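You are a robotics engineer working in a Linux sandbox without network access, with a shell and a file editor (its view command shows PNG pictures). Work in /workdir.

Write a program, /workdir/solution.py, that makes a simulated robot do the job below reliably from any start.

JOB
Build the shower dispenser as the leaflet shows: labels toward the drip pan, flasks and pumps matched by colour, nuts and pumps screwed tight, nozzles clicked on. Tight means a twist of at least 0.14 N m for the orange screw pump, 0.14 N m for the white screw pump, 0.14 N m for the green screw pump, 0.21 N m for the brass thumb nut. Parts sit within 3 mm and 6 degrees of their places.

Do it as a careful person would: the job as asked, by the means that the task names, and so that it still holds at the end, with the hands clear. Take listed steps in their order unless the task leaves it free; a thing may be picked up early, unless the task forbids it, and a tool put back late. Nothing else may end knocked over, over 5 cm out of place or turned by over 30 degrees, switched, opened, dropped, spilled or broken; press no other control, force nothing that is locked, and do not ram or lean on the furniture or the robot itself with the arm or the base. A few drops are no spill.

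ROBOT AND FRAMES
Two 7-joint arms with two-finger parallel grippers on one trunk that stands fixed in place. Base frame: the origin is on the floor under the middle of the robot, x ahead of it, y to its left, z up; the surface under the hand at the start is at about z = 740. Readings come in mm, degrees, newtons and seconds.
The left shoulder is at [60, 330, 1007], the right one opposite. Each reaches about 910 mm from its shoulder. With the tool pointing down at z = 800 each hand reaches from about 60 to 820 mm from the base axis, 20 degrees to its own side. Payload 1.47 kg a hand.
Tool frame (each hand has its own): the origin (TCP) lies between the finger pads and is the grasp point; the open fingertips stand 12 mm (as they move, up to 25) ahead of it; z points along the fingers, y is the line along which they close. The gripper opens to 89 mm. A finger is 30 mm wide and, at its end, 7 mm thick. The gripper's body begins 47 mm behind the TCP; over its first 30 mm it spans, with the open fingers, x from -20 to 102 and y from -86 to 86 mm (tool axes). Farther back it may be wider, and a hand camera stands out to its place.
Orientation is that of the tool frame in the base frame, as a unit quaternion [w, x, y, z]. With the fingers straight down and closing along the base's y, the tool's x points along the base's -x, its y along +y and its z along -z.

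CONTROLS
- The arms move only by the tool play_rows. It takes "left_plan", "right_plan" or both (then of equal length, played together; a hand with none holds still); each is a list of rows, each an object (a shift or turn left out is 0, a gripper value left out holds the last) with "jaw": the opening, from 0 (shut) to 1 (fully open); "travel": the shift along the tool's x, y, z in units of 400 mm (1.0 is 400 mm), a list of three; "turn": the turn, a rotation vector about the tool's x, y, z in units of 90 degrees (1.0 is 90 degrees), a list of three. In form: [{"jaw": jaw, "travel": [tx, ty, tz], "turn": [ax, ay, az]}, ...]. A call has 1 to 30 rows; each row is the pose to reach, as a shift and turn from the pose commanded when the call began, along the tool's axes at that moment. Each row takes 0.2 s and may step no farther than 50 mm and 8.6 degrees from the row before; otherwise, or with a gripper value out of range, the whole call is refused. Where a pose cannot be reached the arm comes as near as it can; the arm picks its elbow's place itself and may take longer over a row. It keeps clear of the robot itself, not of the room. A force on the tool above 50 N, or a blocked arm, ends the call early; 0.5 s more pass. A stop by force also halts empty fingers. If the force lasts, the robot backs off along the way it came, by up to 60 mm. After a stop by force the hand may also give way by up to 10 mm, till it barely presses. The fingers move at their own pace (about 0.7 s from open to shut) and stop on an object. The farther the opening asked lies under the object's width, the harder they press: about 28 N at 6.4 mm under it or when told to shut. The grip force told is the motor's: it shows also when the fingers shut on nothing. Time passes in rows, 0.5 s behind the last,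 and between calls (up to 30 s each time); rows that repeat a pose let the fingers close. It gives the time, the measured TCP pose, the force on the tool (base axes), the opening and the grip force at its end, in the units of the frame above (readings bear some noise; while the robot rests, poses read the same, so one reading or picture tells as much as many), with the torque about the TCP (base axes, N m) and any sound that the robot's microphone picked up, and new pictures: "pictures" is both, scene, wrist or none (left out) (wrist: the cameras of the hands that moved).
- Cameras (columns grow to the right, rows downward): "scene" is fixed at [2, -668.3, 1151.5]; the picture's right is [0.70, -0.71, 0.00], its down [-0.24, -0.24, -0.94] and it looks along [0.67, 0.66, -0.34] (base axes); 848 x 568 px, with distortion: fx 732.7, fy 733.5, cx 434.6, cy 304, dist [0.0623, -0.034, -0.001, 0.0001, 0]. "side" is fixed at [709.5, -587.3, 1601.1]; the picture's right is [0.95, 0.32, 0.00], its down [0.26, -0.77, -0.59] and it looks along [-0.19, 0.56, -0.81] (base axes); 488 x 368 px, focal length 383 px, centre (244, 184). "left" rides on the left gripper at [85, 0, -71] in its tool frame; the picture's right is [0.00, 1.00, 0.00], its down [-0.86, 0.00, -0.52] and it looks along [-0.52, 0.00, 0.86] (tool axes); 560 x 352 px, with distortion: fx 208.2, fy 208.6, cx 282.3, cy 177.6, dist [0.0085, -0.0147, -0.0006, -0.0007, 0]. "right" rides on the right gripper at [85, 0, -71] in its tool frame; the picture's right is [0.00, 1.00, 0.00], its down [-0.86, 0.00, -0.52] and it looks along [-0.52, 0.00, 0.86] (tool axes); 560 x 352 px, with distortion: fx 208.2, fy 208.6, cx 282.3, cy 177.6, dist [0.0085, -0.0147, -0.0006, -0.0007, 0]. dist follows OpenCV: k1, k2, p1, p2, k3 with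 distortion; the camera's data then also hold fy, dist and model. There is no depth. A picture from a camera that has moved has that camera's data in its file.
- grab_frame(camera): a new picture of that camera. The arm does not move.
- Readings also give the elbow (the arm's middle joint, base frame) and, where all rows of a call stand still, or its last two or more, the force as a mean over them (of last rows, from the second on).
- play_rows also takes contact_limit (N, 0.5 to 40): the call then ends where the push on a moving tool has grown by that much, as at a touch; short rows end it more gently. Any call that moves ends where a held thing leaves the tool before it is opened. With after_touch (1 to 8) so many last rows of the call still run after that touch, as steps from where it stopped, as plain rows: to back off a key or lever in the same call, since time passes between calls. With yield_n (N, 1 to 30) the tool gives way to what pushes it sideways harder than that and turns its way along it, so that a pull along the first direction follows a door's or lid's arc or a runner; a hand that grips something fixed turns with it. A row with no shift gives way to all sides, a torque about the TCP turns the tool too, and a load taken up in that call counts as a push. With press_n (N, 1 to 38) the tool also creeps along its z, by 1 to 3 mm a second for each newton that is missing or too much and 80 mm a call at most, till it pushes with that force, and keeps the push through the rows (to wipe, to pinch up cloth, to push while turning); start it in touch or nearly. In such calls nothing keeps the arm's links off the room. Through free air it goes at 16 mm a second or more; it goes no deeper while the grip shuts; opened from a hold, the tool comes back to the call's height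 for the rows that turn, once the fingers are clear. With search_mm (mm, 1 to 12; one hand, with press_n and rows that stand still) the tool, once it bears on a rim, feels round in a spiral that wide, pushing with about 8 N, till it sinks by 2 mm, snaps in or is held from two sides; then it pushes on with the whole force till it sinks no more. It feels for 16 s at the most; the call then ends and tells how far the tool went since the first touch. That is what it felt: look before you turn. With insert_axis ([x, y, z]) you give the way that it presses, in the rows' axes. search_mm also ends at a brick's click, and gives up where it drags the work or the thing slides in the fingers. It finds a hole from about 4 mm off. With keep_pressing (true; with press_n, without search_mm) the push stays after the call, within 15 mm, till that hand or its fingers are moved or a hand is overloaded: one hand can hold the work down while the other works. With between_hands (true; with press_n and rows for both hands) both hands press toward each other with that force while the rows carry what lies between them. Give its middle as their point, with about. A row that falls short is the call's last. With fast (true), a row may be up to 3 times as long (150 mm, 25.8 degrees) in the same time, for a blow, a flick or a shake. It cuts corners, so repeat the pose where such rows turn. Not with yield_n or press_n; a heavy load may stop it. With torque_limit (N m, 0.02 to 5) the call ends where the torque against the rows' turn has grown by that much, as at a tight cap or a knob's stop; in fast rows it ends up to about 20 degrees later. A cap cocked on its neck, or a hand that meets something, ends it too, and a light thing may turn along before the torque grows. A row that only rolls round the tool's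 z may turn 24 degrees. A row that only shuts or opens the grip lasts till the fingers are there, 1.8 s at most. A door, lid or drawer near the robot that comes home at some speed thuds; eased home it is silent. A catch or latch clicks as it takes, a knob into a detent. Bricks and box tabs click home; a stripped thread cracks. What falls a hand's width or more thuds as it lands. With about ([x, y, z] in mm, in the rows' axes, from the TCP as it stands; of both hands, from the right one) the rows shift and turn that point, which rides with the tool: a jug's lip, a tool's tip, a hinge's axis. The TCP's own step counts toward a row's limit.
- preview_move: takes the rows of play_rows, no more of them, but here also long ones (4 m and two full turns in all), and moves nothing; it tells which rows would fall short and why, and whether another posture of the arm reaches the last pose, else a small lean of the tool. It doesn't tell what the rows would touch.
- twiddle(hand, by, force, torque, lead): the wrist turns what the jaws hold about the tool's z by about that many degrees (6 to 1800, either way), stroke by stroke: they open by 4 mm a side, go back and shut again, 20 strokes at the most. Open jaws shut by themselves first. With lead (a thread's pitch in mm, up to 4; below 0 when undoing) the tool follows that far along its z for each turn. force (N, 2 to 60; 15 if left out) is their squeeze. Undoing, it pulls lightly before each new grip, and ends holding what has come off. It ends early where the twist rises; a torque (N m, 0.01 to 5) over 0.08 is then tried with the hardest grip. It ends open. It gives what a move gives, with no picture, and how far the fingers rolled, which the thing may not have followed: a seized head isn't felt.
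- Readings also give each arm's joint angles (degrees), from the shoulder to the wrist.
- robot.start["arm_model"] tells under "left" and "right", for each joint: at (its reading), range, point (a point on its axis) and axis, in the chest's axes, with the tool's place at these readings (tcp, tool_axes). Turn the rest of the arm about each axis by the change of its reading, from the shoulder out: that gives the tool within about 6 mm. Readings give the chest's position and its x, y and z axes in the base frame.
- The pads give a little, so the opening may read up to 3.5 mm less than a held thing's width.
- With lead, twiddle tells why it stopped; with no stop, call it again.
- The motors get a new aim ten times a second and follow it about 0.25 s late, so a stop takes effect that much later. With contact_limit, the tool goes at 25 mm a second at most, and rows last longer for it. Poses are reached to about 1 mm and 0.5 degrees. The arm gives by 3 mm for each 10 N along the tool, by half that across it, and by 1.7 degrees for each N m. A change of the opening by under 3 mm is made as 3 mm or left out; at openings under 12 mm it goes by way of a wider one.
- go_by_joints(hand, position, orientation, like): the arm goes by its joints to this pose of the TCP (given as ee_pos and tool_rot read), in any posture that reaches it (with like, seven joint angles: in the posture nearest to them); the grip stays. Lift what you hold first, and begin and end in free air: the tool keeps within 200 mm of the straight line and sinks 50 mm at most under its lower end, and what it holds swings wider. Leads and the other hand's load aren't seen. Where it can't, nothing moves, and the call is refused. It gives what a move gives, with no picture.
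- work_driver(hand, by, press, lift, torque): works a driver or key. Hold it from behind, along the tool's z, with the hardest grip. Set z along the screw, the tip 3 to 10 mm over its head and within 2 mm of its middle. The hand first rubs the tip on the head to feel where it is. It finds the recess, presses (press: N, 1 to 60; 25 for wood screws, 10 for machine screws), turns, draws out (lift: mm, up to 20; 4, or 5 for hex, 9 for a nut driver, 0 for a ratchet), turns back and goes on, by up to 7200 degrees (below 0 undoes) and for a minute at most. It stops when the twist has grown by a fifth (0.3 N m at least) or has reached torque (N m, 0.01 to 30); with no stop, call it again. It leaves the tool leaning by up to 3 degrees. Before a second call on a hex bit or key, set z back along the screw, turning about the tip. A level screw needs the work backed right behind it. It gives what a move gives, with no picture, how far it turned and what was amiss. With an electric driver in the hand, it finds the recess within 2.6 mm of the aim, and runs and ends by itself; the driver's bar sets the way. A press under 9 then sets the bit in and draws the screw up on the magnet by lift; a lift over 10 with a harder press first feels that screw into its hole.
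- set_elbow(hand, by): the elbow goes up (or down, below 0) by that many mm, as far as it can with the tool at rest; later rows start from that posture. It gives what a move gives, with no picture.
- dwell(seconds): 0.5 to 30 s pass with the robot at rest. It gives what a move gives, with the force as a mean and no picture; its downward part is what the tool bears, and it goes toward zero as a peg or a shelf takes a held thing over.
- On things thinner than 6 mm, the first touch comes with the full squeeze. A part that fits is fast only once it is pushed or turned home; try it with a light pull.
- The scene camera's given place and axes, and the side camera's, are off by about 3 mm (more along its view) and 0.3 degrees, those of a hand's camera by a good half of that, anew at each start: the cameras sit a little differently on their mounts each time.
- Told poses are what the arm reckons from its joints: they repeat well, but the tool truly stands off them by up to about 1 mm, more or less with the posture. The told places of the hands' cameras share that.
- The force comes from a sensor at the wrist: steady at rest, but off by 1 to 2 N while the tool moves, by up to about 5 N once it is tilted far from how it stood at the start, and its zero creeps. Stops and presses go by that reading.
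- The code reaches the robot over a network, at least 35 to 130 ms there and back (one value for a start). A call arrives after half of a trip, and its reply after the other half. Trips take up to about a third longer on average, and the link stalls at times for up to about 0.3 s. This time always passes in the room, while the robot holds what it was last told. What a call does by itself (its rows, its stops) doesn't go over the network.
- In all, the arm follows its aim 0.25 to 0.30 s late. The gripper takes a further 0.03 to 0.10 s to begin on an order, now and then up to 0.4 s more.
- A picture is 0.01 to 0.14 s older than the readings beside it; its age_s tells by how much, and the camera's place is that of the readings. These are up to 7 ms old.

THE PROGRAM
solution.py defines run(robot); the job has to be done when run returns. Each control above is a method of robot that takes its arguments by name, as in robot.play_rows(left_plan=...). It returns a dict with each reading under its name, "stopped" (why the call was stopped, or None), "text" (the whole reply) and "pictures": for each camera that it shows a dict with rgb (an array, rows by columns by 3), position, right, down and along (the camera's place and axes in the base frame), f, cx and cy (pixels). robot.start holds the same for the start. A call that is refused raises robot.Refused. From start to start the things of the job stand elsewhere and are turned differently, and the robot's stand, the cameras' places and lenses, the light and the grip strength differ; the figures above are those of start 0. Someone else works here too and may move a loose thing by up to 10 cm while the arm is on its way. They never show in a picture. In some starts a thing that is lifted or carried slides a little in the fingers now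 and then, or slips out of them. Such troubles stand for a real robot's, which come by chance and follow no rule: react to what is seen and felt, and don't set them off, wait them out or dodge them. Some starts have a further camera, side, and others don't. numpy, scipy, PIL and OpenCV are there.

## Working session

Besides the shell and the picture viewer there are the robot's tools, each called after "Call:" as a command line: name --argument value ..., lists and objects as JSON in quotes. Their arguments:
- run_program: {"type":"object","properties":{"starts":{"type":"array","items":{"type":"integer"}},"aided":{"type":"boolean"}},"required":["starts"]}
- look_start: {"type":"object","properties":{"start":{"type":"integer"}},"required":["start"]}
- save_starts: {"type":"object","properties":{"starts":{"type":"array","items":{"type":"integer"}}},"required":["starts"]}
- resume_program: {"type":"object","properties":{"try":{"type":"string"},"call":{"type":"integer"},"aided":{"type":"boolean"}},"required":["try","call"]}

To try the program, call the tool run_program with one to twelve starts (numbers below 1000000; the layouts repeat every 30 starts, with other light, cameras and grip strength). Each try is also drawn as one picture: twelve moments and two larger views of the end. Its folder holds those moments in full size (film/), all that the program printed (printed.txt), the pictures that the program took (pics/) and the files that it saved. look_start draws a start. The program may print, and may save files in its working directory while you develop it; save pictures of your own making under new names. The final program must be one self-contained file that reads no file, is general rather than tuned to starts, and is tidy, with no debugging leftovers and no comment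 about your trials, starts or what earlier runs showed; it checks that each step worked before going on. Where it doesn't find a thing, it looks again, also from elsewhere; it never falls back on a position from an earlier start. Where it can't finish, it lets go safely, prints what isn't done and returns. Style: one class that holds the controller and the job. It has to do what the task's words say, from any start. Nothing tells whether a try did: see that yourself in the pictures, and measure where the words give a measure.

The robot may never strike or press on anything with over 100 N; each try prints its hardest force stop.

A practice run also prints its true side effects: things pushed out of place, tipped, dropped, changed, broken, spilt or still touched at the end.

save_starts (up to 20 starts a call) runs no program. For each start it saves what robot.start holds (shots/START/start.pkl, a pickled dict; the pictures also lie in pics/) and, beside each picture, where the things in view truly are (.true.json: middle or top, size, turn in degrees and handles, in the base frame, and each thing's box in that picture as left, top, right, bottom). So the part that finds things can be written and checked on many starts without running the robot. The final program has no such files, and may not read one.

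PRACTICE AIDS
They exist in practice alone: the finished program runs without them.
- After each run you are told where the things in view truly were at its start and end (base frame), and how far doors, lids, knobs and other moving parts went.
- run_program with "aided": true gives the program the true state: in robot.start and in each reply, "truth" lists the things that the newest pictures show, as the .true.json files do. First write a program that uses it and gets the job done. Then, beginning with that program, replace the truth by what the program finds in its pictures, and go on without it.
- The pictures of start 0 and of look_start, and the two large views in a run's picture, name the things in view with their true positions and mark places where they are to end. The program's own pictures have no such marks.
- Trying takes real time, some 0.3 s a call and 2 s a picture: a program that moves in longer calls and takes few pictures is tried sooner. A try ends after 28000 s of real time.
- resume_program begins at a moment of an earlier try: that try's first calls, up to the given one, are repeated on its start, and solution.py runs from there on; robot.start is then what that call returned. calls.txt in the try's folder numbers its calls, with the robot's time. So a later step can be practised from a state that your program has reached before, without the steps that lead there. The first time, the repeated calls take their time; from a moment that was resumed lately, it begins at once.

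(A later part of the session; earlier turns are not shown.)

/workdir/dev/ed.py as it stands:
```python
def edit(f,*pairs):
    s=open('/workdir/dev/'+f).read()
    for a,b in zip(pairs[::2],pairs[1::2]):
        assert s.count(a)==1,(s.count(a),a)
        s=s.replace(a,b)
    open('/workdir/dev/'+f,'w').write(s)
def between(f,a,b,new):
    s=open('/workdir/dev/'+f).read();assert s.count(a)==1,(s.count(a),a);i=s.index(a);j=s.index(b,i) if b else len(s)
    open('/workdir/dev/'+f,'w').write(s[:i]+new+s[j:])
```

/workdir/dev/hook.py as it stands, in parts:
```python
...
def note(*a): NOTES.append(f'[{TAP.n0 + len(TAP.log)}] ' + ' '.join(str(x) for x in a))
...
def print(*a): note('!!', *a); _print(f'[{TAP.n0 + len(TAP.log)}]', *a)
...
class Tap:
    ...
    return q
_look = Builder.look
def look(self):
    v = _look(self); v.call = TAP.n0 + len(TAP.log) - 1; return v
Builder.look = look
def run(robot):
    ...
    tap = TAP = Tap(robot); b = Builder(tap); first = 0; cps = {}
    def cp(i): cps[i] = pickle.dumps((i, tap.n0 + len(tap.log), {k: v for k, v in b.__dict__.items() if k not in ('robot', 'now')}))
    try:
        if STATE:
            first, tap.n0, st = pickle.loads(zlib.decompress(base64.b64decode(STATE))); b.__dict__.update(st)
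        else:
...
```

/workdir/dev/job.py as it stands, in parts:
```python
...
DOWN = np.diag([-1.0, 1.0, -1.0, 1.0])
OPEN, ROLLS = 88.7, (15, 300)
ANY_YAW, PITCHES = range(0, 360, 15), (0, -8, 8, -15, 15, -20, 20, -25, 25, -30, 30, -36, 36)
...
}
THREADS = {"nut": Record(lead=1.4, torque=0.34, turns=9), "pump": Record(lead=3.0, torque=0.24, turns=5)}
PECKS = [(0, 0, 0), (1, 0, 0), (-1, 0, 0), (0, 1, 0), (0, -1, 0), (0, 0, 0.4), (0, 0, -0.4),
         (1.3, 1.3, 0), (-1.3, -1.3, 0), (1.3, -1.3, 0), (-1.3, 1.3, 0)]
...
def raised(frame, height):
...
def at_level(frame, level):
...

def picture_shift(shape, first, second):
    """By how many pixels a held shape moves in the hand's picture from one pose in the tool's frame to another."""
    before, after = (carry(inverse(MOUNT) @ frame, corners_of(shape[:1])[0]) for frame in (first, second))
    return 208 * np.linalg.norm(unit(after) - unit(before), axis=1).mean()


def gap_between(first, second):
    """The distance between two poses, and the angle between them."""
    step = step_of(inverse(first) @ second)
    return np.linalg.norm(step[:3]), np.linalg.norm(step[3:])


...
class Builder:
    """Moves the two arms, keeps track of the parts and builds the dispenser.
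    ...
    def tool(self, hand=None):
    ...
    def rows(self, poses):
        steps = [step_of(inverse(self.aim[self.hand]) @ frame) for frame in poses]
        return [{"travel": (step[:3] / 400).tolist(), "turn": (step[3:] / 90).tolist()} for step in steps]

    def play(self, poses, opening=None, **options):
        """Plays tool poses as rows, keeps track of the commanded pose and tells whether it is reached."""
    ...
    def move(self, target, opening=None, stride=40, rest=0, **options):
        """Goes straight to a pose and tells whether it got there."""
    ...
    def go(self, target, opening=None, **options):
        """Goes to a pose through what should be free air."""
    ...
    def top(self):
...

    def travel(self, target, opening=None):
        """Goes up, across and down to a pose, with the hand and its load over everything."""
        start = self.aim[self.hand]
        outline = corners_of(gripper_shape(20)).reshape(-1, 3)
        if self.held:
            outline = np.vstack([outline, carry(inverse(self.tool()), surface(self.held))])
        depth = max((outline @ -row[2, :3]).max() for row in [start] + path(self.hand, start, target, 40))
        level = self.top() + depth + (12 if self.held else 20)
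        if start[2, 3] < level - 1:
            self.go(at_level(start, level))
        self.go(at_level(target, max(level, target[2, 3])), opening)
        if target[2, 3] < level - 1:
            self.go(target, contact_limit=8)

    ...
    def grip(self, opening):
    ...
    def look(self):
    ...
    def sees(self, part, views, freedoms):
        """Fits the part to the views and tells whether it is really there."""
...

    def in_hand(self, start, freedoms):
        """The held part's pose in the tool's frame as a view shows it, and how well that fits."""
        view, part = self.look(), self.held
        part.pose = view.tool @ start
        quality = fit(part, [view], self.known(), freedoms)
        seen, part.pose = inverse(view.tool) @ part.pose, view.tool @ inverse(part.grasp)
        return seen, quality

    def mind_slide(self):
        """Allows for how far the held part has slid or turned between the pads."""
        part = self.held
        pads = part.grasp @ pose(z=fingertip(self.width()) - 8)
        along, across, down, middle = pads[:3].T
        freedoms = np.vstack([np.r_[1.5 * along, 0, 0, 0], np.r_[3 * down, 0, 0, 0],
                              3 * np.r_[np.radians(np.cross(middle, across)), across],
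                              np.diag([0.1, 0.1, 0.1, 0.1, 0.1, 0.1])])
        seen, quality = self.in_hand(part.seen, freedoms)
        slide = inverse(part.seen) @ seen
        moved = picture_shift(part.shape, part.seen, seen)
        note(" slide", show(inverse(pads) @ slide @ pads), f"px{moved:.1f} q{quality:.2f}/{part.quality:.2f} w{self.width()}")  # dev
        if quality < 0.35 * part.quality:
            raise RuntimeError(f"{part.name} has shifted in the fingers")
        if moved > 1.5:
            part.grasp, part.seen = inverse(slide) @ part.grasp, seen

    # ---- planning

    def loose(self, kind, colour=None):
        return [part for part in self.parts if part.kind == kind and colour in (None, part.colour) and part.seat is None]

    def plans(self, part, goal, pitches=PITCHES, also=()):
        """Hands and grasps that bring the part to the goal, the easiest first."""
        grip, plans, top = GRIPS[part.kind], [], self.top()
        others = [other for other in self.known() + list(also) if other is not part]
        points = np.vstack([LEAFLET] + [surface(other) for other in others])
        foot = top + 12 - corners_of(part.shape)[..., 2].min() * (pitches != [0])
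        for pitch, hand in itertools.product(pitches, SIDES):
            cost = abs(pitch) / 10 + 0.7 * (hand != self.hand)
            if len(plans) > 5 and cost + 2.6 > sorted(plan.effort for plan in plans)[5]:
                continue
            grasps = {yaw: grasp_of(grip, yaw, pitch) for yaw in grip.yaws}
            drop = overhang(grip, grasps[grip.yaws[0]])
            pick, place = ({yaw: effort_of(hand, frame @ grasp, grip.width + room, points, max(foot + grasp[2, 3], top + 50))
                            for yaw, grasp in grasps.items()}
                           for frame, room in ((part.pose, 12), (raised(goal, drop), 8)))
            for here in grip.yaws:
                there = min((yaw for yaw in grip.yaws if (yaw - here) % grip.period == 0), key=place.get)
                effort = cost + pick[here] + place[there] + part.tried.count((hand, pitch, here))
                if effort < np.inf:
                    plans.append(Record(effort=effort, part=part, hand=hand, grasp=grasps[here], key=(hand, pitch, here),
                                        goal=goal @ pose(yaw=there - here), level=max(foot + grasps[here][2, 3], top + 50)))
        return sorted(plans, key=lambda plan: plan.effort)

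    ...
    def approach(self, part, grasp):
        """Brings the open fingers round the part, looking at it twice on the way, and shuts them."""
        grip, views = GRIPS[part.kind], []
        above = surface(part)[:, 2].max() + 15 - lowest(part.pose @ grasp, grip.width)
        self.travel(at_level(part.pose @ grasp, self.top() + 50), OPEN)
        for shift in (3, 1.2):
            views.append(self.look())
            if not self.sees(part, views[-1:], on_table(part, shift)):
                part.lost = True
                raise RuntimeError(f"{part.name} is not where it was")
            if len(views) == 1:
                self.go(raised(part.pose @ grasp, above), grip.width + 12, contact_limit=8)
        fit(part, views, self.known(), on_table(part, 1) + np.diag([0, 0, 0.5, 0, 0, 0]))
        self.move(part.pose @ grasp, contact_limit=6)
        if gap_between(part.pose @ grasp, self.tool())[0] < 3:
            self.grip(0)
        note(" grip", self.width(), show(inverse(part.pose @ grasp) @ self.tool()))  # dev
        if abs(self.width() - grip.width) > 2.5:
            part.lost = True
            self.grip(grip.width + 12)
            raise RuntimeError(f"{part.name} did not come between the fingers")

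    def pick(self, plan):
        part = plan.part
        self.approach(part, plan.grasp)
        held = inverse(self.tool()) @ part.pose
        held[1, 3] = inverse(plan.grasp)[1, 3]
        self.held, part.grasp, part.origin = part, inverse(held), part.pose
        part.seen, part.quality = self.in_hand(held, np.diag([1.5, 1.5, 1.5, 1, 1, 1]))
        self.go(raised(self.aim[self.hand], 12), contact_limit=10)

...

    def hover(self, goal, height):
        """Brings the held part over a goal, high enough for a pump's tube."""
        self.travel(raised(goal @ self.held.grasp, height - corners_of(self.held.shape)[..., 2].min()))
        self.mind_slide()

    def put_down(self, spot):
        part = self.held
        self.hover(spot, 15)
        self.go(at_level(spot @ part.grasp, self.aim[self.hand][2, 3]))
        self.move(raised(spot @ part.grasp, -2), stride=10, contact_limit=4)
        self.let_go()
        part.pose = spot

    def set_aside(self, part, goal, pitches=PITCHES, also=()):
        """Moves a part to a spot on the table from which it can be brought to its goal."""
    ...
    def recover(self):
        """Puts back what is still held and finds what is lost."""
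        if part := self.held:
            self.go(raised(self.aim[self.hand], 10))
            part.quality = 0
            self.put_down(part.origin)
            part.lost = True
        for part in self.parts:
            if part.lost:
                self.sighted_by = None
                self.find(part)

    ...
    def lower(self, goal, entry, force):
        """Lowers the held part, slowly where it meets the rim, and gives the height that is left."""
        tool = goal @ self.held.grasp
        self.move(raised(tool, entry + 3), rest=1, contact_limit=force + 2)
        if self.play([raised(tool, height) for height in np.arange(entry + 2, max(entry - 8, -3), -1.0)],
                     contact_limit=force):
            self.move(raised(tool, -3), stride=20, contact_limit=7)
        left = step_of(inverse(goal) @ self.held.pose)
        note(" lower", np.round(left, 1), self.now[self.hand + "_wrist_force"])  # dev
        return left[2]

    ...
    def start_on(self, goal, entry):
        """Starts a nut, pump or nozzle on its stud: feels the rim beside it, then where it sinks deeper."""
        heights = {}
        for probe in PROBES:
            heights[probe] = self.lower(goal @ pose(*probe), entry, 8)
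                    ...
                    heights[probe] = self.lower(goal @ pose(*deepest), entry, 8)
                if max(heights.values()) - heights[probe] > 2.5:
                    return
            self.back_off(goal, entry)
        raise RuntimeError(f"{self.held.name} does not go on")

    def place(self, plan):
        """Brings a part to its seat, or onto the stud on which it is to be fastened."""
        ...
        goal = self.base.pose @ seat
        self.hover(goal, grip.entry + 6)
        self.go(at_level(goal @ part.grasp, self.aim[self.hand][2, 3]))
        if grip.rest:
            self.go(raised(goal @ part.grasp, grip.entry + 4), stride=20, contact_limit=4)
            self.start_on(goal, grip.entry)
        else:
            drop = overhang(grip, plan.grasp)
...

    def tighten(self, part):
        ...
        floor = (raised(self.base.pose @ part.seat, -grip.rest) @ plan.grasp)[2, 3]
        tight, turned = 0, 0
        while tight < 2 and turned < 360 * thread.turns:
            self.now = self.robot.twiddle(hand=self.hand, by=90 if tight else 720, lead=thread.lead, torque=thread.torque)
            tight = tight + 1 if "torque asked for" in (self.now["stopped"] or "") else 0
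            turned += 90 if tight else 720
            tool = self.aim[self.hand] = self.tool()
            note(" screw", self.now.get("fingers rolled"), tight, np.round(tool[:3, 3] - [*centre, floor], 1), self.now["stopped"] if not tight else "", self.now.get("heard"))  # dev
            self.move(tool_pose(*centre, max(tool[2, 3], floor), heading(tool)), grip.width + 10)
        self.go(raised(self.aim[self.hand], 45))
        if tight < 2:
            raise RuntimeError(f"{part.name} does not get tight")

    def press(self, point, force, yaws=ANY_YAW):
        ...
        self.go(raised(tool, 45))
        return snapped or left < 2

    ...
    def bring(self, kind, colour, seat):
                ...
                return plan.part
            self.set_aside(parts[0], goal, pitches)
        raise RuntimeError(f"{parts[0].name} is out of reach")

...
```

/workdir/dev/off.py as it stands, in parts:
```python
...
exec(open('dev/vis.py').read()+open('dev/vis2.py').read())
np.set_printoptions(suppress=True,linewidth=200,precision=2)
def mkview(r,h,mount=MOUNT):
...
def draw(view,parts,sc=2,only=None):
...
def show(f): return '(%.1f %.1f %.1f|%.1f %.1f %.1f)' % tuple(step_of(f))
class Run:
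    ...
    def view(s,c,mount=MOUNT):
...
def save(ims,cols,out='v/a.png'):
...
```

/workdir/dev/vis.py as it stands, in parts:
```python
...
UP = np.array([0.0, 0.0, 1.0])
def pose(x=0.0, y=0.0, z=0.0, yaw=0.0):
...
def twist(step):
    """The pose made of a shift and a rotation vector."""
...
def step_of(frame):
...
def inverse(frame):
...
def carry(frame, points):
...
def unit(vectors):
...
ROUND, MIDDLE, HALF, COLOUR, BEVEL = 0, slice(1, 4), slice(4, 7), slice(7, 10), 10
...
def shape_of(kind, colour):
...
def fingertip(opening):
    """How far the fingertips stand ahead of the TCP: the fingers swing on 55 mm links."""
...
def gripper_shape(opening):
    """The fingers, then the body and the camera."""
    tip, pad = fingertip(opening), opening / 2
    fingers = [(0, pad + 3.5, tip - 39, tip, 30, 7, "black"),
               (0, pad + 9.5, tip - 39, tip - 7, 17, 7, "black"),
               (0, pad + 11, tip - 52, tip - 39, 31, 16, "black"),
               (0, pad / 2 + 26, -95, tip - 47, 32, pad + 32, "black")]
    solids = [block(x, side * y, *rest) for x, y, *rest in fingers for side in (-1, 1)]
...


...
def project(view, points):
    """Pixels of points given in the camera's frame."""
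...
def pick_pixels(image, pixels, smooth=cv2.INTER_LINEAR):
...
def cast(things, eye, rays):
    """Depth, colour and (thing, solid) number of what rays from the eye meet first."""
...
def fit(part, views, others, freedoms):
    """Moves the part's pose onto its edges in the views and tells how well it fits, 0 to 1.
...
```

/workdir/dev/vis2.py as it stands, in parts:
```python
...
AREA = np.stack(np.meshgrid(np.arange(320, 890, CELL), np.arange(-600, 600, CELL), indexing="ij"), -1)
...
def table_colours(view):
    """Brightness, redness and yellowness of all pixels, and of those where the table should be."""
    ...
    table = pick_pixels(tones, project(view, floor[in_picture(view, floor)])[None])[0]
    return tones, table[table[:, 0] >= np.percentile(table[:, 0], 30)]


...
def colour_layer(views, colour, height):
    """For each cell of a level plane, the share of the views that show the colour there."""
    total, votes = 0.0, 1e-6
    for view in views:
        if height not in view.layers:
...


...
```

View /workdir/v/a.png

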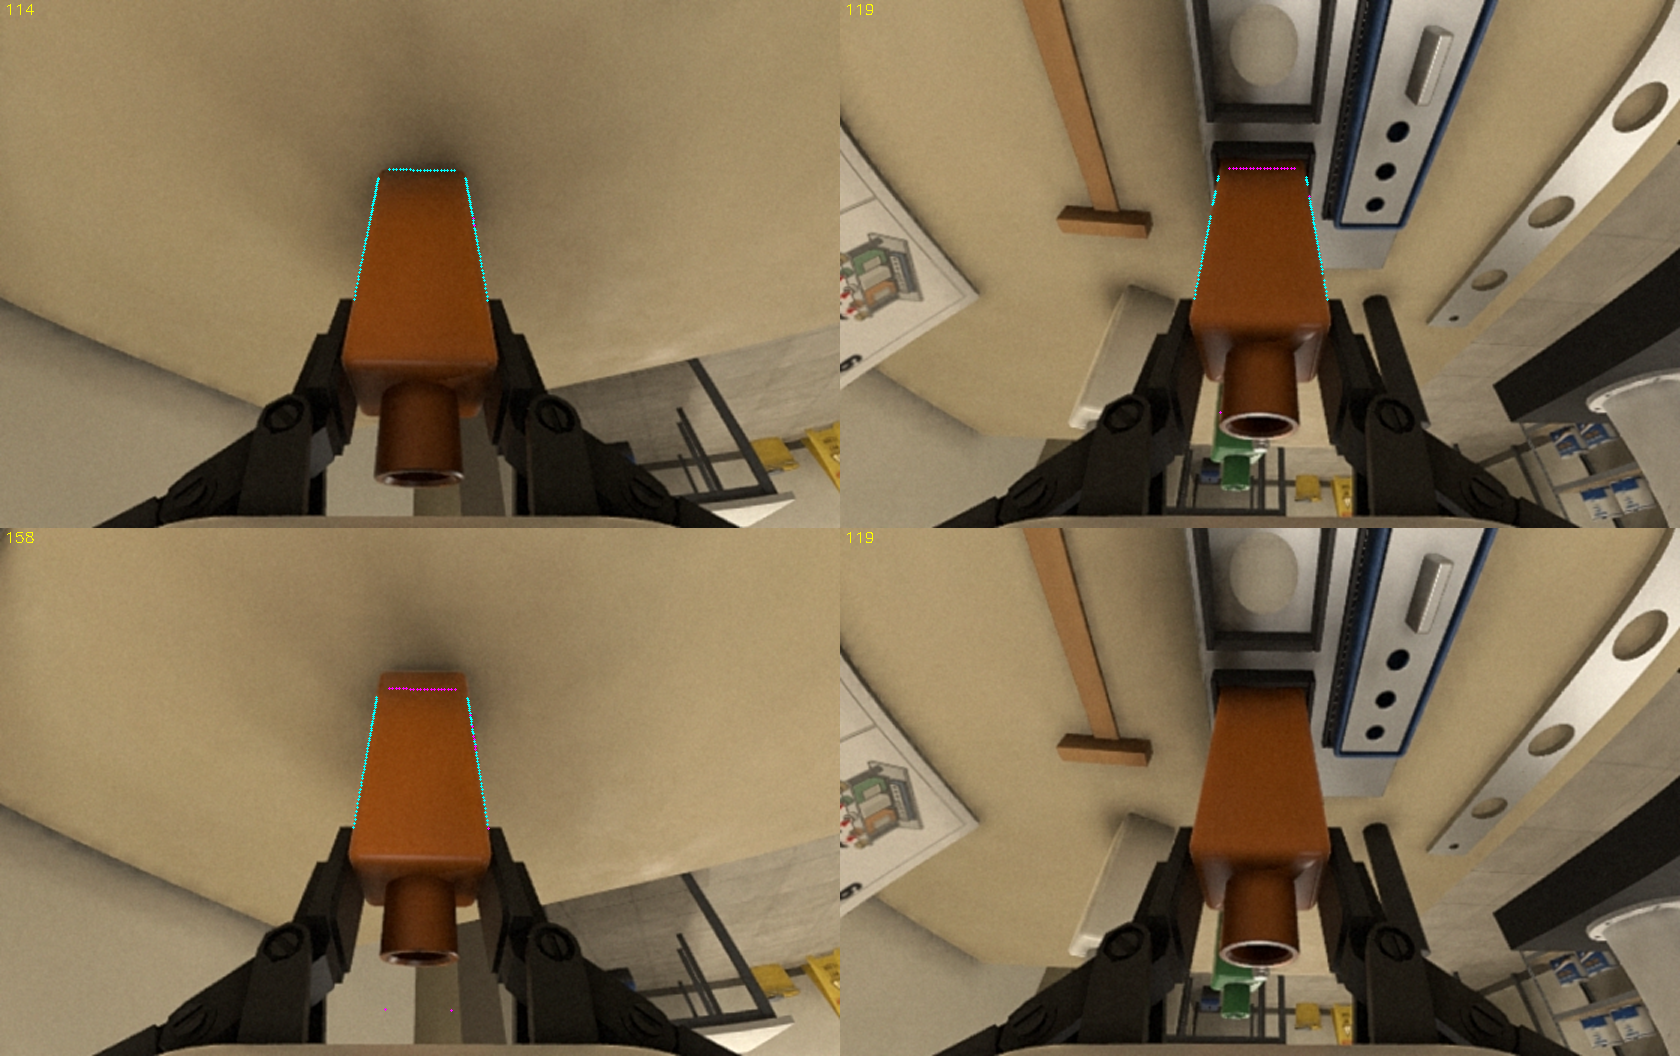

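```bash
cd /workdir && cat > dev/e1.py <<'E'
exec(open('dev/ed.py').read())
edit('vis.py','''    tip, pad = fingertip(opening), opening / 2
''','''    tip, pad = fingertip(opening), opening / 2
    inner, outer = min(pad + 8, 20), pad + 42
''','(0, pad / 2 + 26, -95, tip - 47, 32, pad + 32, "black")]','(0, (inner + outer) / 2, -95, tip - 47, 32, outer - inner, "black")]')
E
python3 dev/e1.py; cat > dev/q.py <<'E'
exec(open('dev/off.py').read())
R=Run('018_start35')
p0,V0,O=R.fit(115);seen=inverse(V0[0].tool)@p0.pose
print(show(seen),fit(p0,V0,O,np.diag([1.5,1.5,1.5,1,1,1])),show(inverse(V0[0].tool)@p0.pose));seen=inverse(V0[0].tool)@p0.pose
ims=[draw(V0[0],[p0]+O,1.5,[p0])]
for c in (120,159):
    p,V,O=R.fit(c);best=(0,)
    for d in range(0,22,3):
        p.pose=V[0].tool@seen@pose(z=-d);t=time.time()
        q=fit(p,V,O,p.fr);s=inverse(seen)@inverse(V[0].tool)@p.pose
        pads=inverse(seen)@pose(z=fingertip(44)-8)
        print(c,d,round(q,2),show(s),show(inverse(pads)@s@pads),round(time.time()-t,2))
        if q>best[0]:best=(q,p.pose)
    p.pose=best[1];ims.append(draw(V[0],[p]+O,1.5,[p]))
save(ims,2)
E
python3 dev/q.py
```

```text
(23.6 0.3 96.2|119.8 -119.5 -14.9) 0.7438604805351482 (23.3 0.3 97.0|120.6 -119.4 -14.3)
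120 0 0.64 (-0.0 -1.0 -0.5|-1.0 -0.0 -0.0) (-0.3 0.0 0.7|-0.0 1.0 0.0) 0.14
120 3 0.66 (0.0 -1.3 -4.1|-1.2 -0.0 0.0) (0.5 0.0 4.2|-0.0 1.2 -0.0) 0.13
120 6 0.74 (-0.0 -1.2 -6.0|-1.1 -0.0 0.0) (1.0 0.0 6.0|0.0 1.1 -0.0) 0.13
120 9 0.8 (0.0 -1.6 -10.7|-1.3 -0.0 0.0) (2.2 0.1 10.5|0.0 1.3 -0.0) 0.14
120 12 0.79 (0.0 -1.6 -10.8|-1.3 -0.0 0.0) (2.2 0.1 10.6|0.0 1.3 -0.0) 0.14
120 15 0.78 (0.0 -1.6 -13.8|-1.2 -0.0 0.0) (3.1 0.1 13.6|0.0 1.2 -0.0) 0.13
120 18 0.76 (-0.0 -1.7 -16.7|-1.2 -0.0 0.0) (3.8 0.1 16.3|0.0 1.2 -0.0) 0.13
120 21 0.74 (-0.0 -1.6 -19.7|-1.1 -0.0 0.0) (4.6 0.1 19.2|0.0 1.1 -0.0) 0.12
159 0 0.6 (-0.0 -6.8 1.6|-4.6 0.0 -0.0) (-0.1 0.0 -1.0|-0.1 4.6 0.0) 0.07
159 3 0.61 (-0.0 -7.0 -2.0|-4.5 0.0 -0.0) (0.9 -0.0 2.4|-0.1 4.5 0.0) 0.07
159 6 0.64 (-0.0 -7.6 -5.5|-4.8 0.0 -0.0) (2.0 -0.0 5.8|-0.1 4.8 0.0) 0.07
159 9 0.84 (-0.0 -9.5 -10.6|-6.0 0.0 -0.0) (3.4 -0.0 10.9|-0.1 6.0 0.0) 0.06
159 12 0.77 (-0.0 -8.4 -12.9|-5.0 0.0 -0.0) (4.2 0.0 12.9|-0.1 5.0 0.0) 0.06
159 15 0.78 (-0.0 -8.3 -13.2|-4.9 0.0 -0.0) (4.4 0.0 13.2|-0.1 4.9 0.0) 0.06
159 18 0.77 (-0.0 -8.2 -13.4|-4.8 0.0 -0.0) (4.4 0.0 13.3|-0.1 4.8 0.0) 0.06
159 21 0.77 (-0.0 -8.0 -13.9|-4.6 0.0 -0.0) (4.7 0.0 13.7|-0.1 4.6 0.0) 0.06
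```

View /workdir/v/a.png

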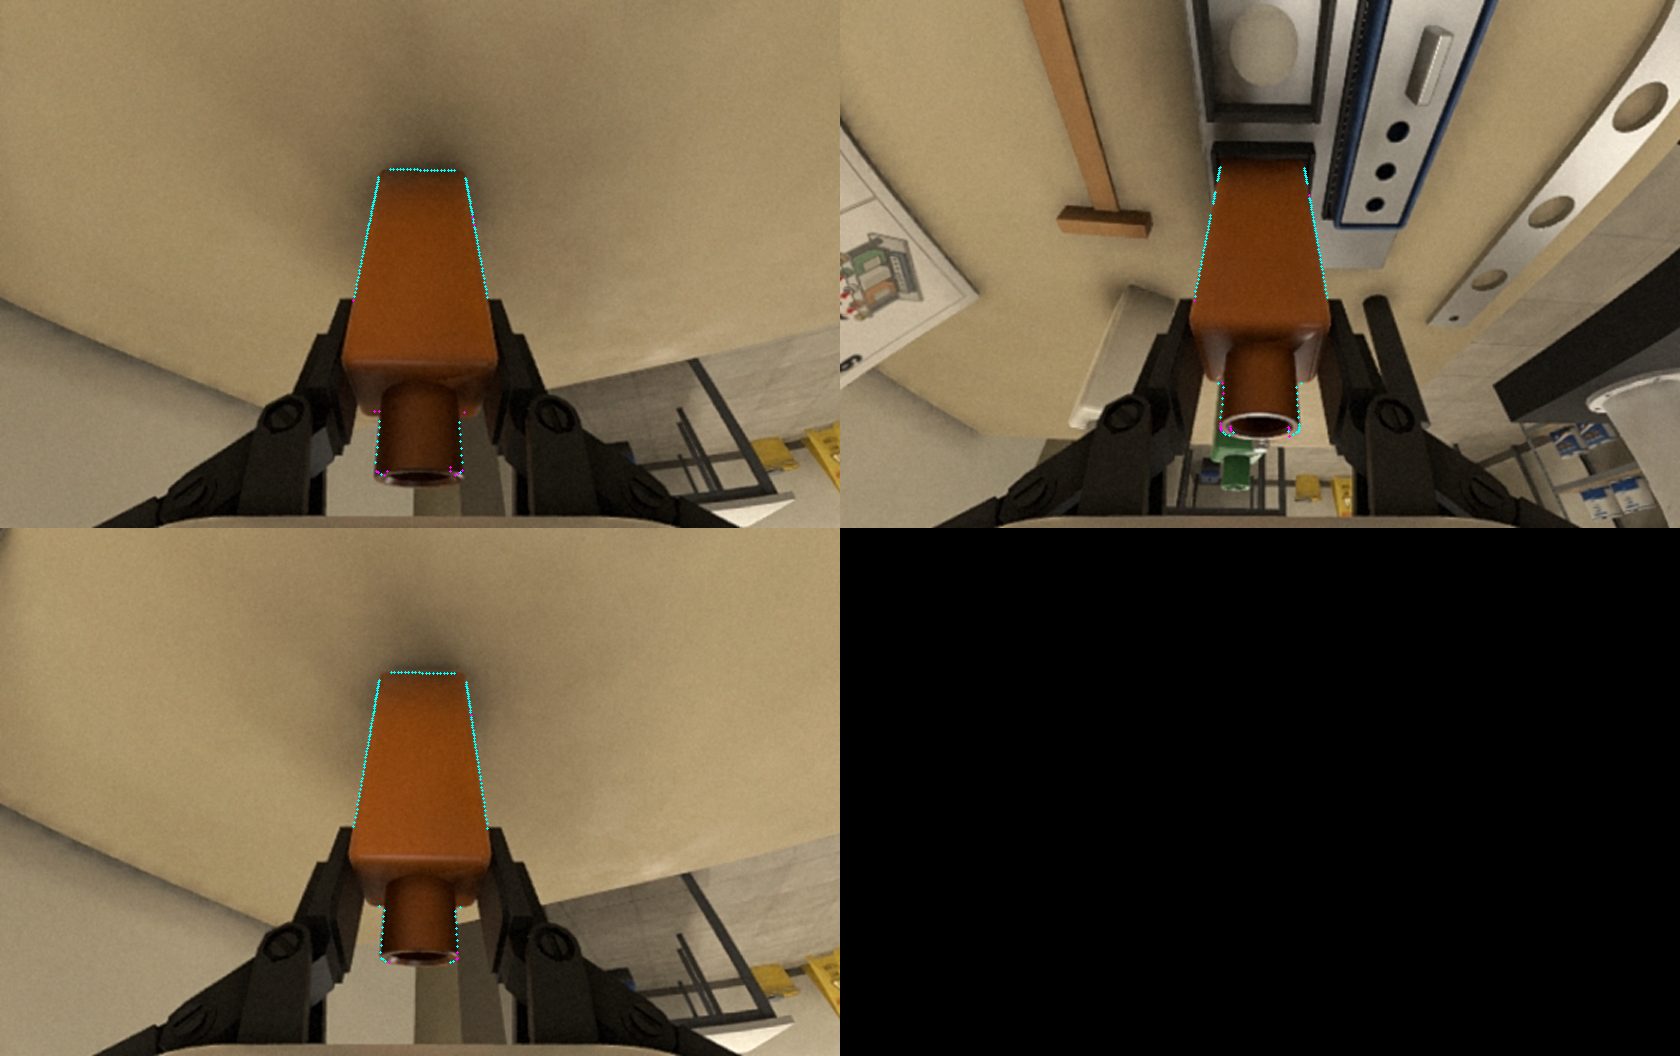

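```bash
cd /workdir && cat >> dev/vis.py <<'E'


def edge_field(view, blur):
    """Each pixel's edge direction, as a vector of the doubled angle that is short where there is none."""
    x, y = (cv2.Sobel(np.log(view.image.clip(0) + 20), -1, *order) / 8 for order in ((1, 0), (0, 1)))
    field = np.dstack([(x * x - y * y).sum(-1), (2 * x * y).sum(-1)]) / ((x * x + y * y).sum(-1)[..., None] + 0.05 ** 2)
    return cv2.GaussianBlur(field, (0, 0), blur)


def slide_between(first, second, shape, held, pads):
    """The pose in the tool's frame to which a held shape has slid or turned between two views.

    It can only move between the pads, whose middle lies that far along the tool.
    """
    lens, field = first.lens, edge_field(first, 0.3)
    v, u = np.nonzero(cv2.Canny(np.uint8(first.image.clip(0, 255)), 20, 40)[:-22])
    rays = unit(np.c_[(u + 0.5 - lens["cx"]) / lens["f"], (v + 0.5 - lens["cy"]) / lens["f"], np.ones(len(u))])
    grown = shape.copy()
    grown[:, HALF] += 0.6
    things = [Record(shape=grown, pose=held), Record(shape=gripper_shape(first.opening - 3), pose=np.eye(4))]
    depth, _, owner = cast(things, first.mount[:3, 3], rays @ first.mount[:3, :3].T)
    points = (rays * depth[:, None])[owner[:, 0] == 0]
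    points = points[::1 + len(points) // 500]
    edges = pick_pixels(field, project(first, points)[None])[0]
    points = carry(first.mount, points) - [0, 0, pads]

    def scores(steps, target):
        x, z, turn = steps.T[..., None]
        cos, sin = np.cos(np.radians(turn)), np.sin(np.radians(turn))
        moved = np.dstack([cos * points[:, 0] + sin * points[:, 2] + x, points[:, 1] + 0 * x,
                           cos * points[:, 2] - sin * points[:, 0] + z + pads])
        return (pick_pixels(target, project(second, carry(inverse(second.mount), moved))) * edges).sum((1, 2))

    chance, down = np.random.default_rng(0), -second.tool[2, [0, 2, 1]] * [1, 1, 0]
    steps = chance.normal(size=(6000, 3)) * [2, 1.5, 4] + chance.uniform(0, 20, (6000, 1)).clip(3) * down - 3 * down
    for size, blur in ((1.0, 2.0), (0.4, 1.0), (0.15, 0.5)):
        target = edge_field(second, blur)
        best = steps[np.argsort(scores(steps, target) - abs(steps).sum(1) / 4)[-20:]]
        steps = np.vstack([best, (best + size * chance.normal(size=(50, 20, 3))).reshape(-1, 3)])
    x, z, turn = best[-1]
    gain, still = scores(np.array([best[-1], [0, 0, 0]]), target)
    return x, z, turn, gain, still, (edges ** 2).sum(), len(points)
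E
cat > dev/q.py <<'E'
exec(open('dev/off.py').read())
for name in sys.argv[1:]:
    R=Run(name);ref=None;print(name)
    for i,f in enumerate(R.F):
        fr=np.array(f[-1])
        if fr.shape==(6,6) and np.allclose(np.diag(fr),[1.5,1.5,1.5,1,1,1]):
            ref=R.view(*f[6][0]);held=inverse(ref.tool)@f[4]
        elif fr.shape==(9,6):
            v=R.view(*f[6][0]);t=time.time()
            r=slide_between(ref,v,shape_of(f[1],f[2]),held,fingertip(ref.opening)-8)
            print(' ',f[0],f[1],'%.1f %.1f %.1f  gain %.0f still %.0f of %.0f n%d'%r,'%.1fs'%(time.time()-t))
E
python3 dev/q.py 018_start35 018_start34 018_start33 017_start31
```

```text
018_start35
  50 pan -0.9 6.1 -0.0  gain 284 still 210 of 341 n430 0.5s
  75 grid -0.1 -0.0 -0.2  gain 165 still 165 of 215 n435 0.3s
  102 yoke -0.0 0.1 -0.2  gain 193 still 193 of 266 n439 0.4s
  120 flask 0.6 14.5 0.5  gain 147 still 49 of 258 n388 0.3s
  159 flask 4.0 12.6 5.1  gain 194 still 63 of 258 n388 0.3s
018_start34
  50 pan -0.2 0.2 0.0  gain 300 still 298 of 333 n402 0.4s
  75 grid -0.1 0.1 0.1  gain 333 still 333 of 363 n445 0.4s
  102 flask -0.2 0.2 0.0  gain 205 still 205 of 281 n355 0.3s
  128 flask -1.7 5.5 0.1  gain 172 still 97 of 245 n417 0.3s
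  154 flask -0.1 0.1 0.1  gain 226 still 226 of 300 n358 0.2s
  186 sleeve -0.2 0.2 0.0  gain 265 still 262 of 296 n333 0.2s
  213 sleeve -0.7 0.6 0.3  gain 202 still 199 of 306 n357 0.2s
  239 yoke -0.1 0.2 -0.0  gain 246 still 245 of 330 n412 0.3s
  276 nut -0.3 0.3 -0.0  gain 154 still 154 of 222 n297 0.3s
  328 nut -0.1 0.1 -0.0  gain 163 still 162 of 237 n300 0.2s
  419 pump -0.2 0.3 0.0  gain 155 still 153 of 224 n288 0.2s
  470 pump -0.2 0.3 0.1  gain 147 still 146 of 231 n277 0.2s
  514 pump -0.2 0.3 0.1  gain 271 still 267 of 388 n470 0.4s
  558 nozzle 0.0 0.1 0.1  gain 176 still 176 of 224 n261 0.2s
  593 nozzle -0.7 0.1 -0.1  gain 97 still 94 of 138 n150 0.1s
  598 nozzle -0.1 0.1 0.1  gain 134 still 133 of 138 n150 0.1s
  645 nozzle 0.0 0.0 -1.1  gain 65 still 63 of 129 n134 0.1s
  650 nozzle -0.6 -0.1 1.3  gain 93 still 91 of 129 n134 0.1s
  743 nozzle 0.0 0.0 0.0  gain 147 still 146 of 188 n214 0.2s
  853 nozzle -0.1 0.2 -0.0  gain 152 still 150 of 175 n198 0.2s
018_start33
  52 pan -0.2 0.2 0.1  gain 333 still 331 of 375 n454 0.5s
  77 grid -0.1 0.2 -0.0  gain 229 still 229 of 282 n422 0.3s
  103 flask 0.0 0.1 0.1  gain 217 still 217 of 272 n393 0.3s
  136 flask -0.2 -0.2 -0.1  gain 178 still 178 of 264 n379 0.3s
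  154 flask -0.1 0.1 -0.1  gain 198 still 197 of 253 n381 0.4s
  185 flask 0.0 0.1 -0.1  gain 312 still 310 of 344 n389 0.3s
  208 flask 0.0 0.1 -0.0  gain 221 still 219 of 306 n398 0.3s
  246 sleeve -0.2 0.2 -0.1  gain 243 still 240 of 274 n303 0.3s
  272 sleeve -1.9 2.0 -0.0  gain 209 still 202 of 261 n295 0.3s
  298 yoke -0.1 0.2 -0.1  gain 261 still 260 of 318 n414 0.4s
  335 nut -0.2 0.2 -0.1  gain 164 still 164 of 216 n283 0.2s
  387 nut 0.0 0.1 0.2  gain 162 still 161 of 249 n349 0.3s
  436 pump 0.0 0.1 0.0  gain 121 still 120 of 240 n338 0.3s
  480 pump -0.1 0.8 1.8  gain 125 still 121 of 261 n342 0.3s
  524 pump -0.1 0.3 0.4  gain 149 still 148 of 208 n269 0.3s
  567 nozzle -1.1 1.5 -1.1  gain 112 still 109 of 164 n187 0.1s
017_start31
  50 pan -0.2 0.2 0.1  gain 340 still 334 of 387 n475 0.5s
  302 grid -0.1 -0.1 0.0  gain 159 still 159 of 203 n412 0.4s
  329 flask -0.3 0.2 -0.2  gain 216 still 214 of 307 n440 0.4s
  355 flask -0.1 0.2 0.0  gain 160 still 160 of 237 n423 0.3s
  381 flask -0.7 0.5 0.4  gain 211 still 207 of 338 n467 0.3s
  407 sleeve 0.1 -0.0 -0.2  gain 249 still 247 of 286 n329 0.3s
  433 sleeve -0.6 0.5 -0.2  gain 202 still 200 of 304 n373 0.3s
  437 sleeve -0.2 0.2 0.0  gain 235 still 233 of 304 n373 0.3s
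  479 sleeve -0.2 0.3 0.0  gain 182 still 179 of 274 n332 0.4s
  506 yoke -0.1 0.2 -0.0  gain 205 still 204 of 272 n477 0.4s
```

```bash
cd /workdir && grep -h ' press' runs/018_*/notes.txt runs/017_*/notes.txt | head -30; cat > dev/q.py <<'E'
exec(open('dev/off.py').read())
R=Run('018_start34')
for c in (694,):
    p,V,O=R.fit(c);v=V[0]
    tones,table=table_colours(v);likest=np.argsort(np.linalg.norm(table[:,1:]-v.tint,axis=1))[:1+len(table)//5]
    T=tones-[np.median(table[likest,0]),*v.tint]
    for z in (18,9):
        px=project(v,carry(inverse(v.tool@v.mount)@p.pose,[[0,0,z],[5,0,z],[-25,0,17]])).round().astype(int);print(T[px[:,1],px[:,0]],v.image[px[:,1],px[:,0]])
    print(np.percentile(table[:,0],[5,50,95]),np.median(table[likest,0]),v.tint)
E
python3 dev/q.py; grep -h 'see nozzle\|see sleeve' runs/018_*/notes.txt | awk '{print $NF}' | sort | tr '\n' ' '
```

```text
[258]  press 1.1 1.0 False
[264]  press 1.0 1.0 False
[308]  press 0.8 0.7 False
[314]  press 0.9 0.8 False
[580]  press -4.4 -7.4 False
[249]  press 1.7 1.6 False
[255]  press 1.3 1.3 False
[572]  press 5.4 0.7 True
[758]  press 7.8 0.6 True
[873]  press -4.1 -7.2 False
[[ 0.27 -0.08 -0.18]
 [ 0.3  -0.08 -0.19]
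 [ 0.2  -0.06 -0.14]] [[40.22 36.66 31.69]
 [41.46 38.05 33.38]
 [38.5  34.32 28.11]]
[[ 0.26 -0.09 -0.18]
 [ 0.3  -0.09 -0.18]
 [ 0.2  -0.06 -0.14]] [[39.7  36.67 31.73]
 [41.41 38.21 32.97]
 [38.5  34.32 28.11]]
[3.42 4.53 4.79] 3.4244866 [0.16 0.31]
s0.00 s0.07 s0.09 s0.13 s0.13 s0.74 s0.77 s0.77 s0.80 s0.86 s0.90 s0.93 s0.93 s0.95 s0.96 s0.96 s0.97 s0.98 s0.98 s0.98 s0.98 s0.98 s0.99 s0.99 s0.99 s0.99 s0.99 s0.99 s0.99 s0.99 s0.99 s1.00 s1.00 s1.00 s1.00 s1.00 s1.00 s1.00 s1.00 s1.00 s1.00 s1.00 s1.00 s1.00 s1.00 s1.00 s1.00 s1.00 s1.00 s1.00 s1.00 s1.00 s1.00 s1.00 s1.00 s1.00 s1.00 s1.00 s1.00 s1.00 s1.00 s1.00 s1.00 s1.00 s1.00 s1.00 
```

```bash
cd /workdir && cat > dev/e1.py <<'E'
exec(open('dev/ed.py').read())
edit('vis2.py','table[table[:, 0] >= np.percentile(table[:, 0], 30)]','table[table[:, 0] > np.percentile(table[:, 0], 85) - 0.6]',
'''    total, votes = 0.0, 1e-6
''','''    total, votes = np.zeros((2, *AREA.shape[:2]))
''')
between('vis.py','def slide_between',None,'''def slide_between(first, second, shape, held):
    """How a held shape has slid or turned between the pads from one view to another.

    Gives the motion in the tool's frame, or None if the shape is not to be found again.
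    """
    lens, pads = first.lens, fingertip(first.opening) - 8
    v, u = np.nonzero(cv2.Canny(np.uint8(first.image.clip(0, 255)), 20, 40)[:-22])
    rays = unit(np.c_[(u + 0.5 - lens["cx"]) / lens["f"], (v + 0.5 - lens["cy"]) / lens["f"], np.ones(len(u))])
    grown = shape.copy()
    grown[:, HALF] += 0.6
    things = [Record(shape=grown, pose=held), Record(shape=gripper_shape(first.opening - 3), pose=np.eye(4))]
    depth, _, owner = cast(things, first.mount[:3, 3], rays @ first.mount[:3, :3].T)
    points = (rays * depth[:, None])[owner[:, 0] == 0]
    if len(points) < 20:
        return None
    points = points[::1 + len(points) // 500]
    edges = pick_pixels(edge_field(first, 0.3), project(first, points)[None])[0]
    x, y, z = (carry(first.mount, points) - pads * UP).T

    def matches(steps, field):
        along, down, turn = steps.T[..., None]
        cos, sin = np.cos(np.radians(turn)), np.sin(np.radians(turn))
        moved = np.dstack([cos * x + sin * z + along, y + 0 * turn, cos * z - sin * x + down + pads])
        found = pick_pixels(field, project(second, carry(inverse(second.mount), moved)))
        return (found * edges).sum((1, 2)) / (edges ** 2).sum()

    chance, downward = np.random.default_rng(0), -second.tool[2, [0, 2, 1]] * [1, 1, 0]
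    steps = chance.normal(size=(8000, 3)) * [2, 1.5, 4] + chance.uniform(-4, 22, (8000, 1)).clip(0) * downward
    for size, blur in ((1.0, 2.0), (0.4, 1.0), (0.15, 0.5)):
        field = edge_field(second, blur)
        best = steps[np.argsort(matches(steps, field) - abs(steps).sum(1) / 1000)[-20:]]
        steps = np.vstack([best, (best + size * chance.normal(size=(50, 20, 3))).reshape(-1, 3)])
    moved, still = matches(np.array([best[-1], [0, 0, 0]]), field)
    note(" slide", best[-1].round(1), f"{moved:.2f} {still:.2f}")  # dev
    if moved < 0.25:
        return None
    along, down, turn = best[-1] * (moved > still + 0.08)
    return twist([along, 0, down + pads, 0, turn, 0]) @ pose(z=-pads)
''')
edit('job.py','''        steps = [step_of(inverse(self.aim[self.hand]) @ frame) for frame in poses]
        return [{"travel": (step[:3] / 400).tolist(), "turn": (step[3:] / 90).tolist()} for step in steps]
''','''        rows, turn = [], np.zeros(3)
        for frame in poses:
            shift, short = np.split(step_of(inverse(self.aim[self.hand]) @ frame), 2)
            turn = min(short, short - 360 * unit(short), key=lambda way: np.linalg.norm(way - turn))
            rows.append({"travel": (shift / 400).tolist(), "turn": (turn / 90).tolist()})
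        return rows
''',
'level = self.top() + depth + (12 if self.held else 20)','level = self.top() + depth + HEADROOM',
'foot = top + 12 - corners_of','foot = top + HEADROOM - corners_of',
'OPEN, ROLLS = 88.7, (15, 300)','OPEN, ROLLS, HEADROOM = 88.7, (15, 300), 20',
'''        self.go(at_level(target, max(level, target[2, 3])), opening)
        if target[2, 3] < level - 1:
''','''        self.go(at_level(target, max(level, target[2, 3])), opening)
        if down and target[2, 3] < level - 1:
''','def travel(self, target, opening=None):','def travel(self, target, opening=None, down=True):',
'''        part.seen, part.quality = self.in_hand(held, np.diag([1.5, 1.5, 1.5, 1, 1, 1]))
''','''        part.first_view, part.first_grasp = self.look(), part.grasp
''',
'''        self.hover(spot, 15)
        self.go(at_level(spot @ part.grasp, self.aim[self.hand][2, 3]))
        self.move(raised(spot @ part.grasp, -2), stride=10, contact_limit=4)
''','''        self.hover(spot)
        self.move(raised(spot @ part.grasp, 25), contact_limit=6)
        self.move(raised(spot @ part.grasp, -2), stride=10, contact_limit=4)
''','''            part.quality = 0
''','',
'''        self.hover(goal, grip.entry + 6)
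        self.go(at_level(goal @ part.grasp, self.aim[self.hand][2, 3]))
        if grip.rest:
            self.go(raised(goal @ part.grasp, grip.entry + 4), stride=20, contact_limit=4)
            self.start_on(goal, grip.entry)
''','''        if not self.hover(goal):
            raise RuntimeError(f"{part.name} has shifted in the fingers")
        b = Record(**vars(self.base)); self.sees(b, [part.last_view], np.diag([3, 3, 0, 0, 0, 1]))  # dev
        if grip.rest:
            self.start_on(goal, grip.entry)
''',
'''        left = step_of(inverse(goal) @ self.held.pose)
''','''        self.mind_slide()
        left = step_of(inverse(goal) @ self.held.pose)
''',
'''                if max(heights.values()) - heights[probe] > 2.5:
                    return
''','''                if max(heights.values()) - heights[probe] > 2.5 and self.push_on(goal, max(heights.values())):
                    return
                heights[deepest] = heights[probe] = max(heights.values())
''','''    def place(self, plan):''','''    def push_on(self, goal, rim):
        """A nozzle only stays on its stem once it has been pushed well over it."""
        if self.held.kind != "nozzle":
            return True
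        self.play([self.aim[self.hand]] * 8, press_n=18, insert_axis=(-self.tool()[2, :3]).tolist())
        left = step_of(inverse(goal) @ self.held.pose)[2]
        note(" push", round(rim, 1), round(left, 1))  # dev
        self.move(raised(self.tool(), 1))
        return rim - left > 3.8

    def place(self, plan):''',
'return snapped or left < 2','return snapped or abs(left) < 2',
'''        tight, turned = 0, 0
        while tight < 2 and turned < 360 * thread.turns:
            self.now = self.robot.twiddle(hand=self.hand, by=90 if tight else 720, lead=thread.lead, torque=thread.torque)
            tight = tight + 1 if "torque asked for" in (self.now["stopped"] or "") else 0
            turned += 90 if tight else 720
''','''        tight = 0
        for _ in range(thread.calls):
            self.now = self.robot.twiddle(hand=self.hand, by=120 if tight else 720, force=28 if tight else 15,
                                          lead=thread.lead, torque=thread.torque)
            tight += "torque asked for" in (self.now["stopped"] or "")
''','''grip.width + 10)
        self.go(raised(self.aim[self.hand], 45))
''','''grip.width + 10)
            if tight == 2:
                break
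        self.go(raised(self.aim[self.hand], 45))
''','torque=0.34, turns=9','torque=0.34, calls=8','torque=0.24, turns=5','torque=0.24, calls=6',
'''        self.move(part.pose @ grasp, contact_limit=6)
        if gap''','''        if not self.move(part.pose @ grasp, contact_limit=6):
            self.move(part.pose @ grasp, contact_limit=4)
        if gap''',
'''            self.set_aside(parts[0], goal, pitches)
''','''            if kind != "pump":
                self.set_aside(parts[0], goal, pitches)
''')
between('job.py','    def in_hand(','    # ---- planning','''    def mind_slide(self):
        """Allows for how far the held part has slid between the pads; tells whether that could be seen."""
        part = self.held
        slide = slide_between(part.first_view, self.look(), part.shape, inverse(part.first_grasp))
        part.last_view = LASTVIEW[0]  # dev
        if slide is not None:
            part.grasp = part.first_grasp @ inverse(slide)
            part.pose = self.tool() @ inverse(part.grasp)
        return slide is not None

''')
between('job.py','    def hover(','    def put_down','''    def hover(self, goal):
        """Brings the held part high over a goal and tells whether its pose in the hand is still known."""
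        self.travel(goal @ self.held.grasp, down=False)
        known = self.mind_slide()
        self.go(at_level(goal @ self.held.grasp, self.aim[self.hand][2, 3]))
        return known

''')
between('job.py','def picture_shift','def gap_between','')
between('job.py','PECKS = ','PROBES','''PECKS = [(0, 0, 0), (1, 0, 0), (-1, 0, 0), (0, 1, 0), (0, -1, 0), (0, 0, 0.4), (0, 0, -0.4)]
PECKS += [(size * np.cos(turn), size * np.sin(turn), 0) for size, count in ((1.9, 8), (3.0, 10))
          for turn in np.arange(count) * 2 * np.pi / count]
''')
edit('hook.py','v.call = TAP.n0 + len(TAP.log) - 1; return v','v.call = TAP.n0 + len(TAP.log) - 1; LASTVIEW[0] = v; return v','_look = Builder.look','LASTVIEW = [None]; _look = Builder.look',
"    def cp(i): cps[i]","    def cp(i):\n        for p in b.parts:\n            if p is not b.held: p.first_view = p.last_view = None\n        cps[i]")
edit('off.py','np.set_printoptions','note=print\nnp.set_printoptions')
E
python3 dev/e1.py && grep -n 'insert_axis' dev/*.py | head; grep -n 'def lower' -A14 dev/job.py
```

```text
dev/calls.py:7:        o={a:b for a,b in k.items() if not a.endswith('_plan') and a not in('hand','insert_axis')}
dev/e1.py:97:        self.play([self.aim[self.hand]] * 8, press_n=18, insert_axis=(-self.tool()[2, :3]).tolist())
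dev/job.py:566:        self.play([self.aim[self.hand]] * 8, press_n=18, insert_axis=(-self.tool()[2, :3]).tolist())
dev/job_old.py:347:        self.play(hand, [self.aim[hand]] * 3, press_n=force, search_mm=4, insert_axis=down.tolist())
523:    def lower(self, goal, entry, force):
524-        """Lowers the held part, slowly where it meets the rim, and gives the height that is left."""
525-        tool = goal @ self.held.grasp
526-        self.move(raised(tool, entry + 3), rest=1, contact_limit=force + 2)
527-        if self.play([raised(tool, height) for height in np.arange(entry + 2, max(entry - 8, -3), -1.0)],
528-                     contact_limit=force):
529-            self.move(raised(tool, -3), stride=20, contact_limit=7)
530-        self.mind_slide()
531-        left = step_of(inverse(goal) @ self.held.pose)
532-        note(" lower", np.round(left, 1), self.now[self.hand + "_wrist_force"])  # dev
533-        return left[2]
534-
535-    def back_off(self, goal, entry):
536-        self.go(at_level(self.aim[self.hand], (goal @ self.held.grasp)[2, 3] + entry + 3), stride=10)
537-
```

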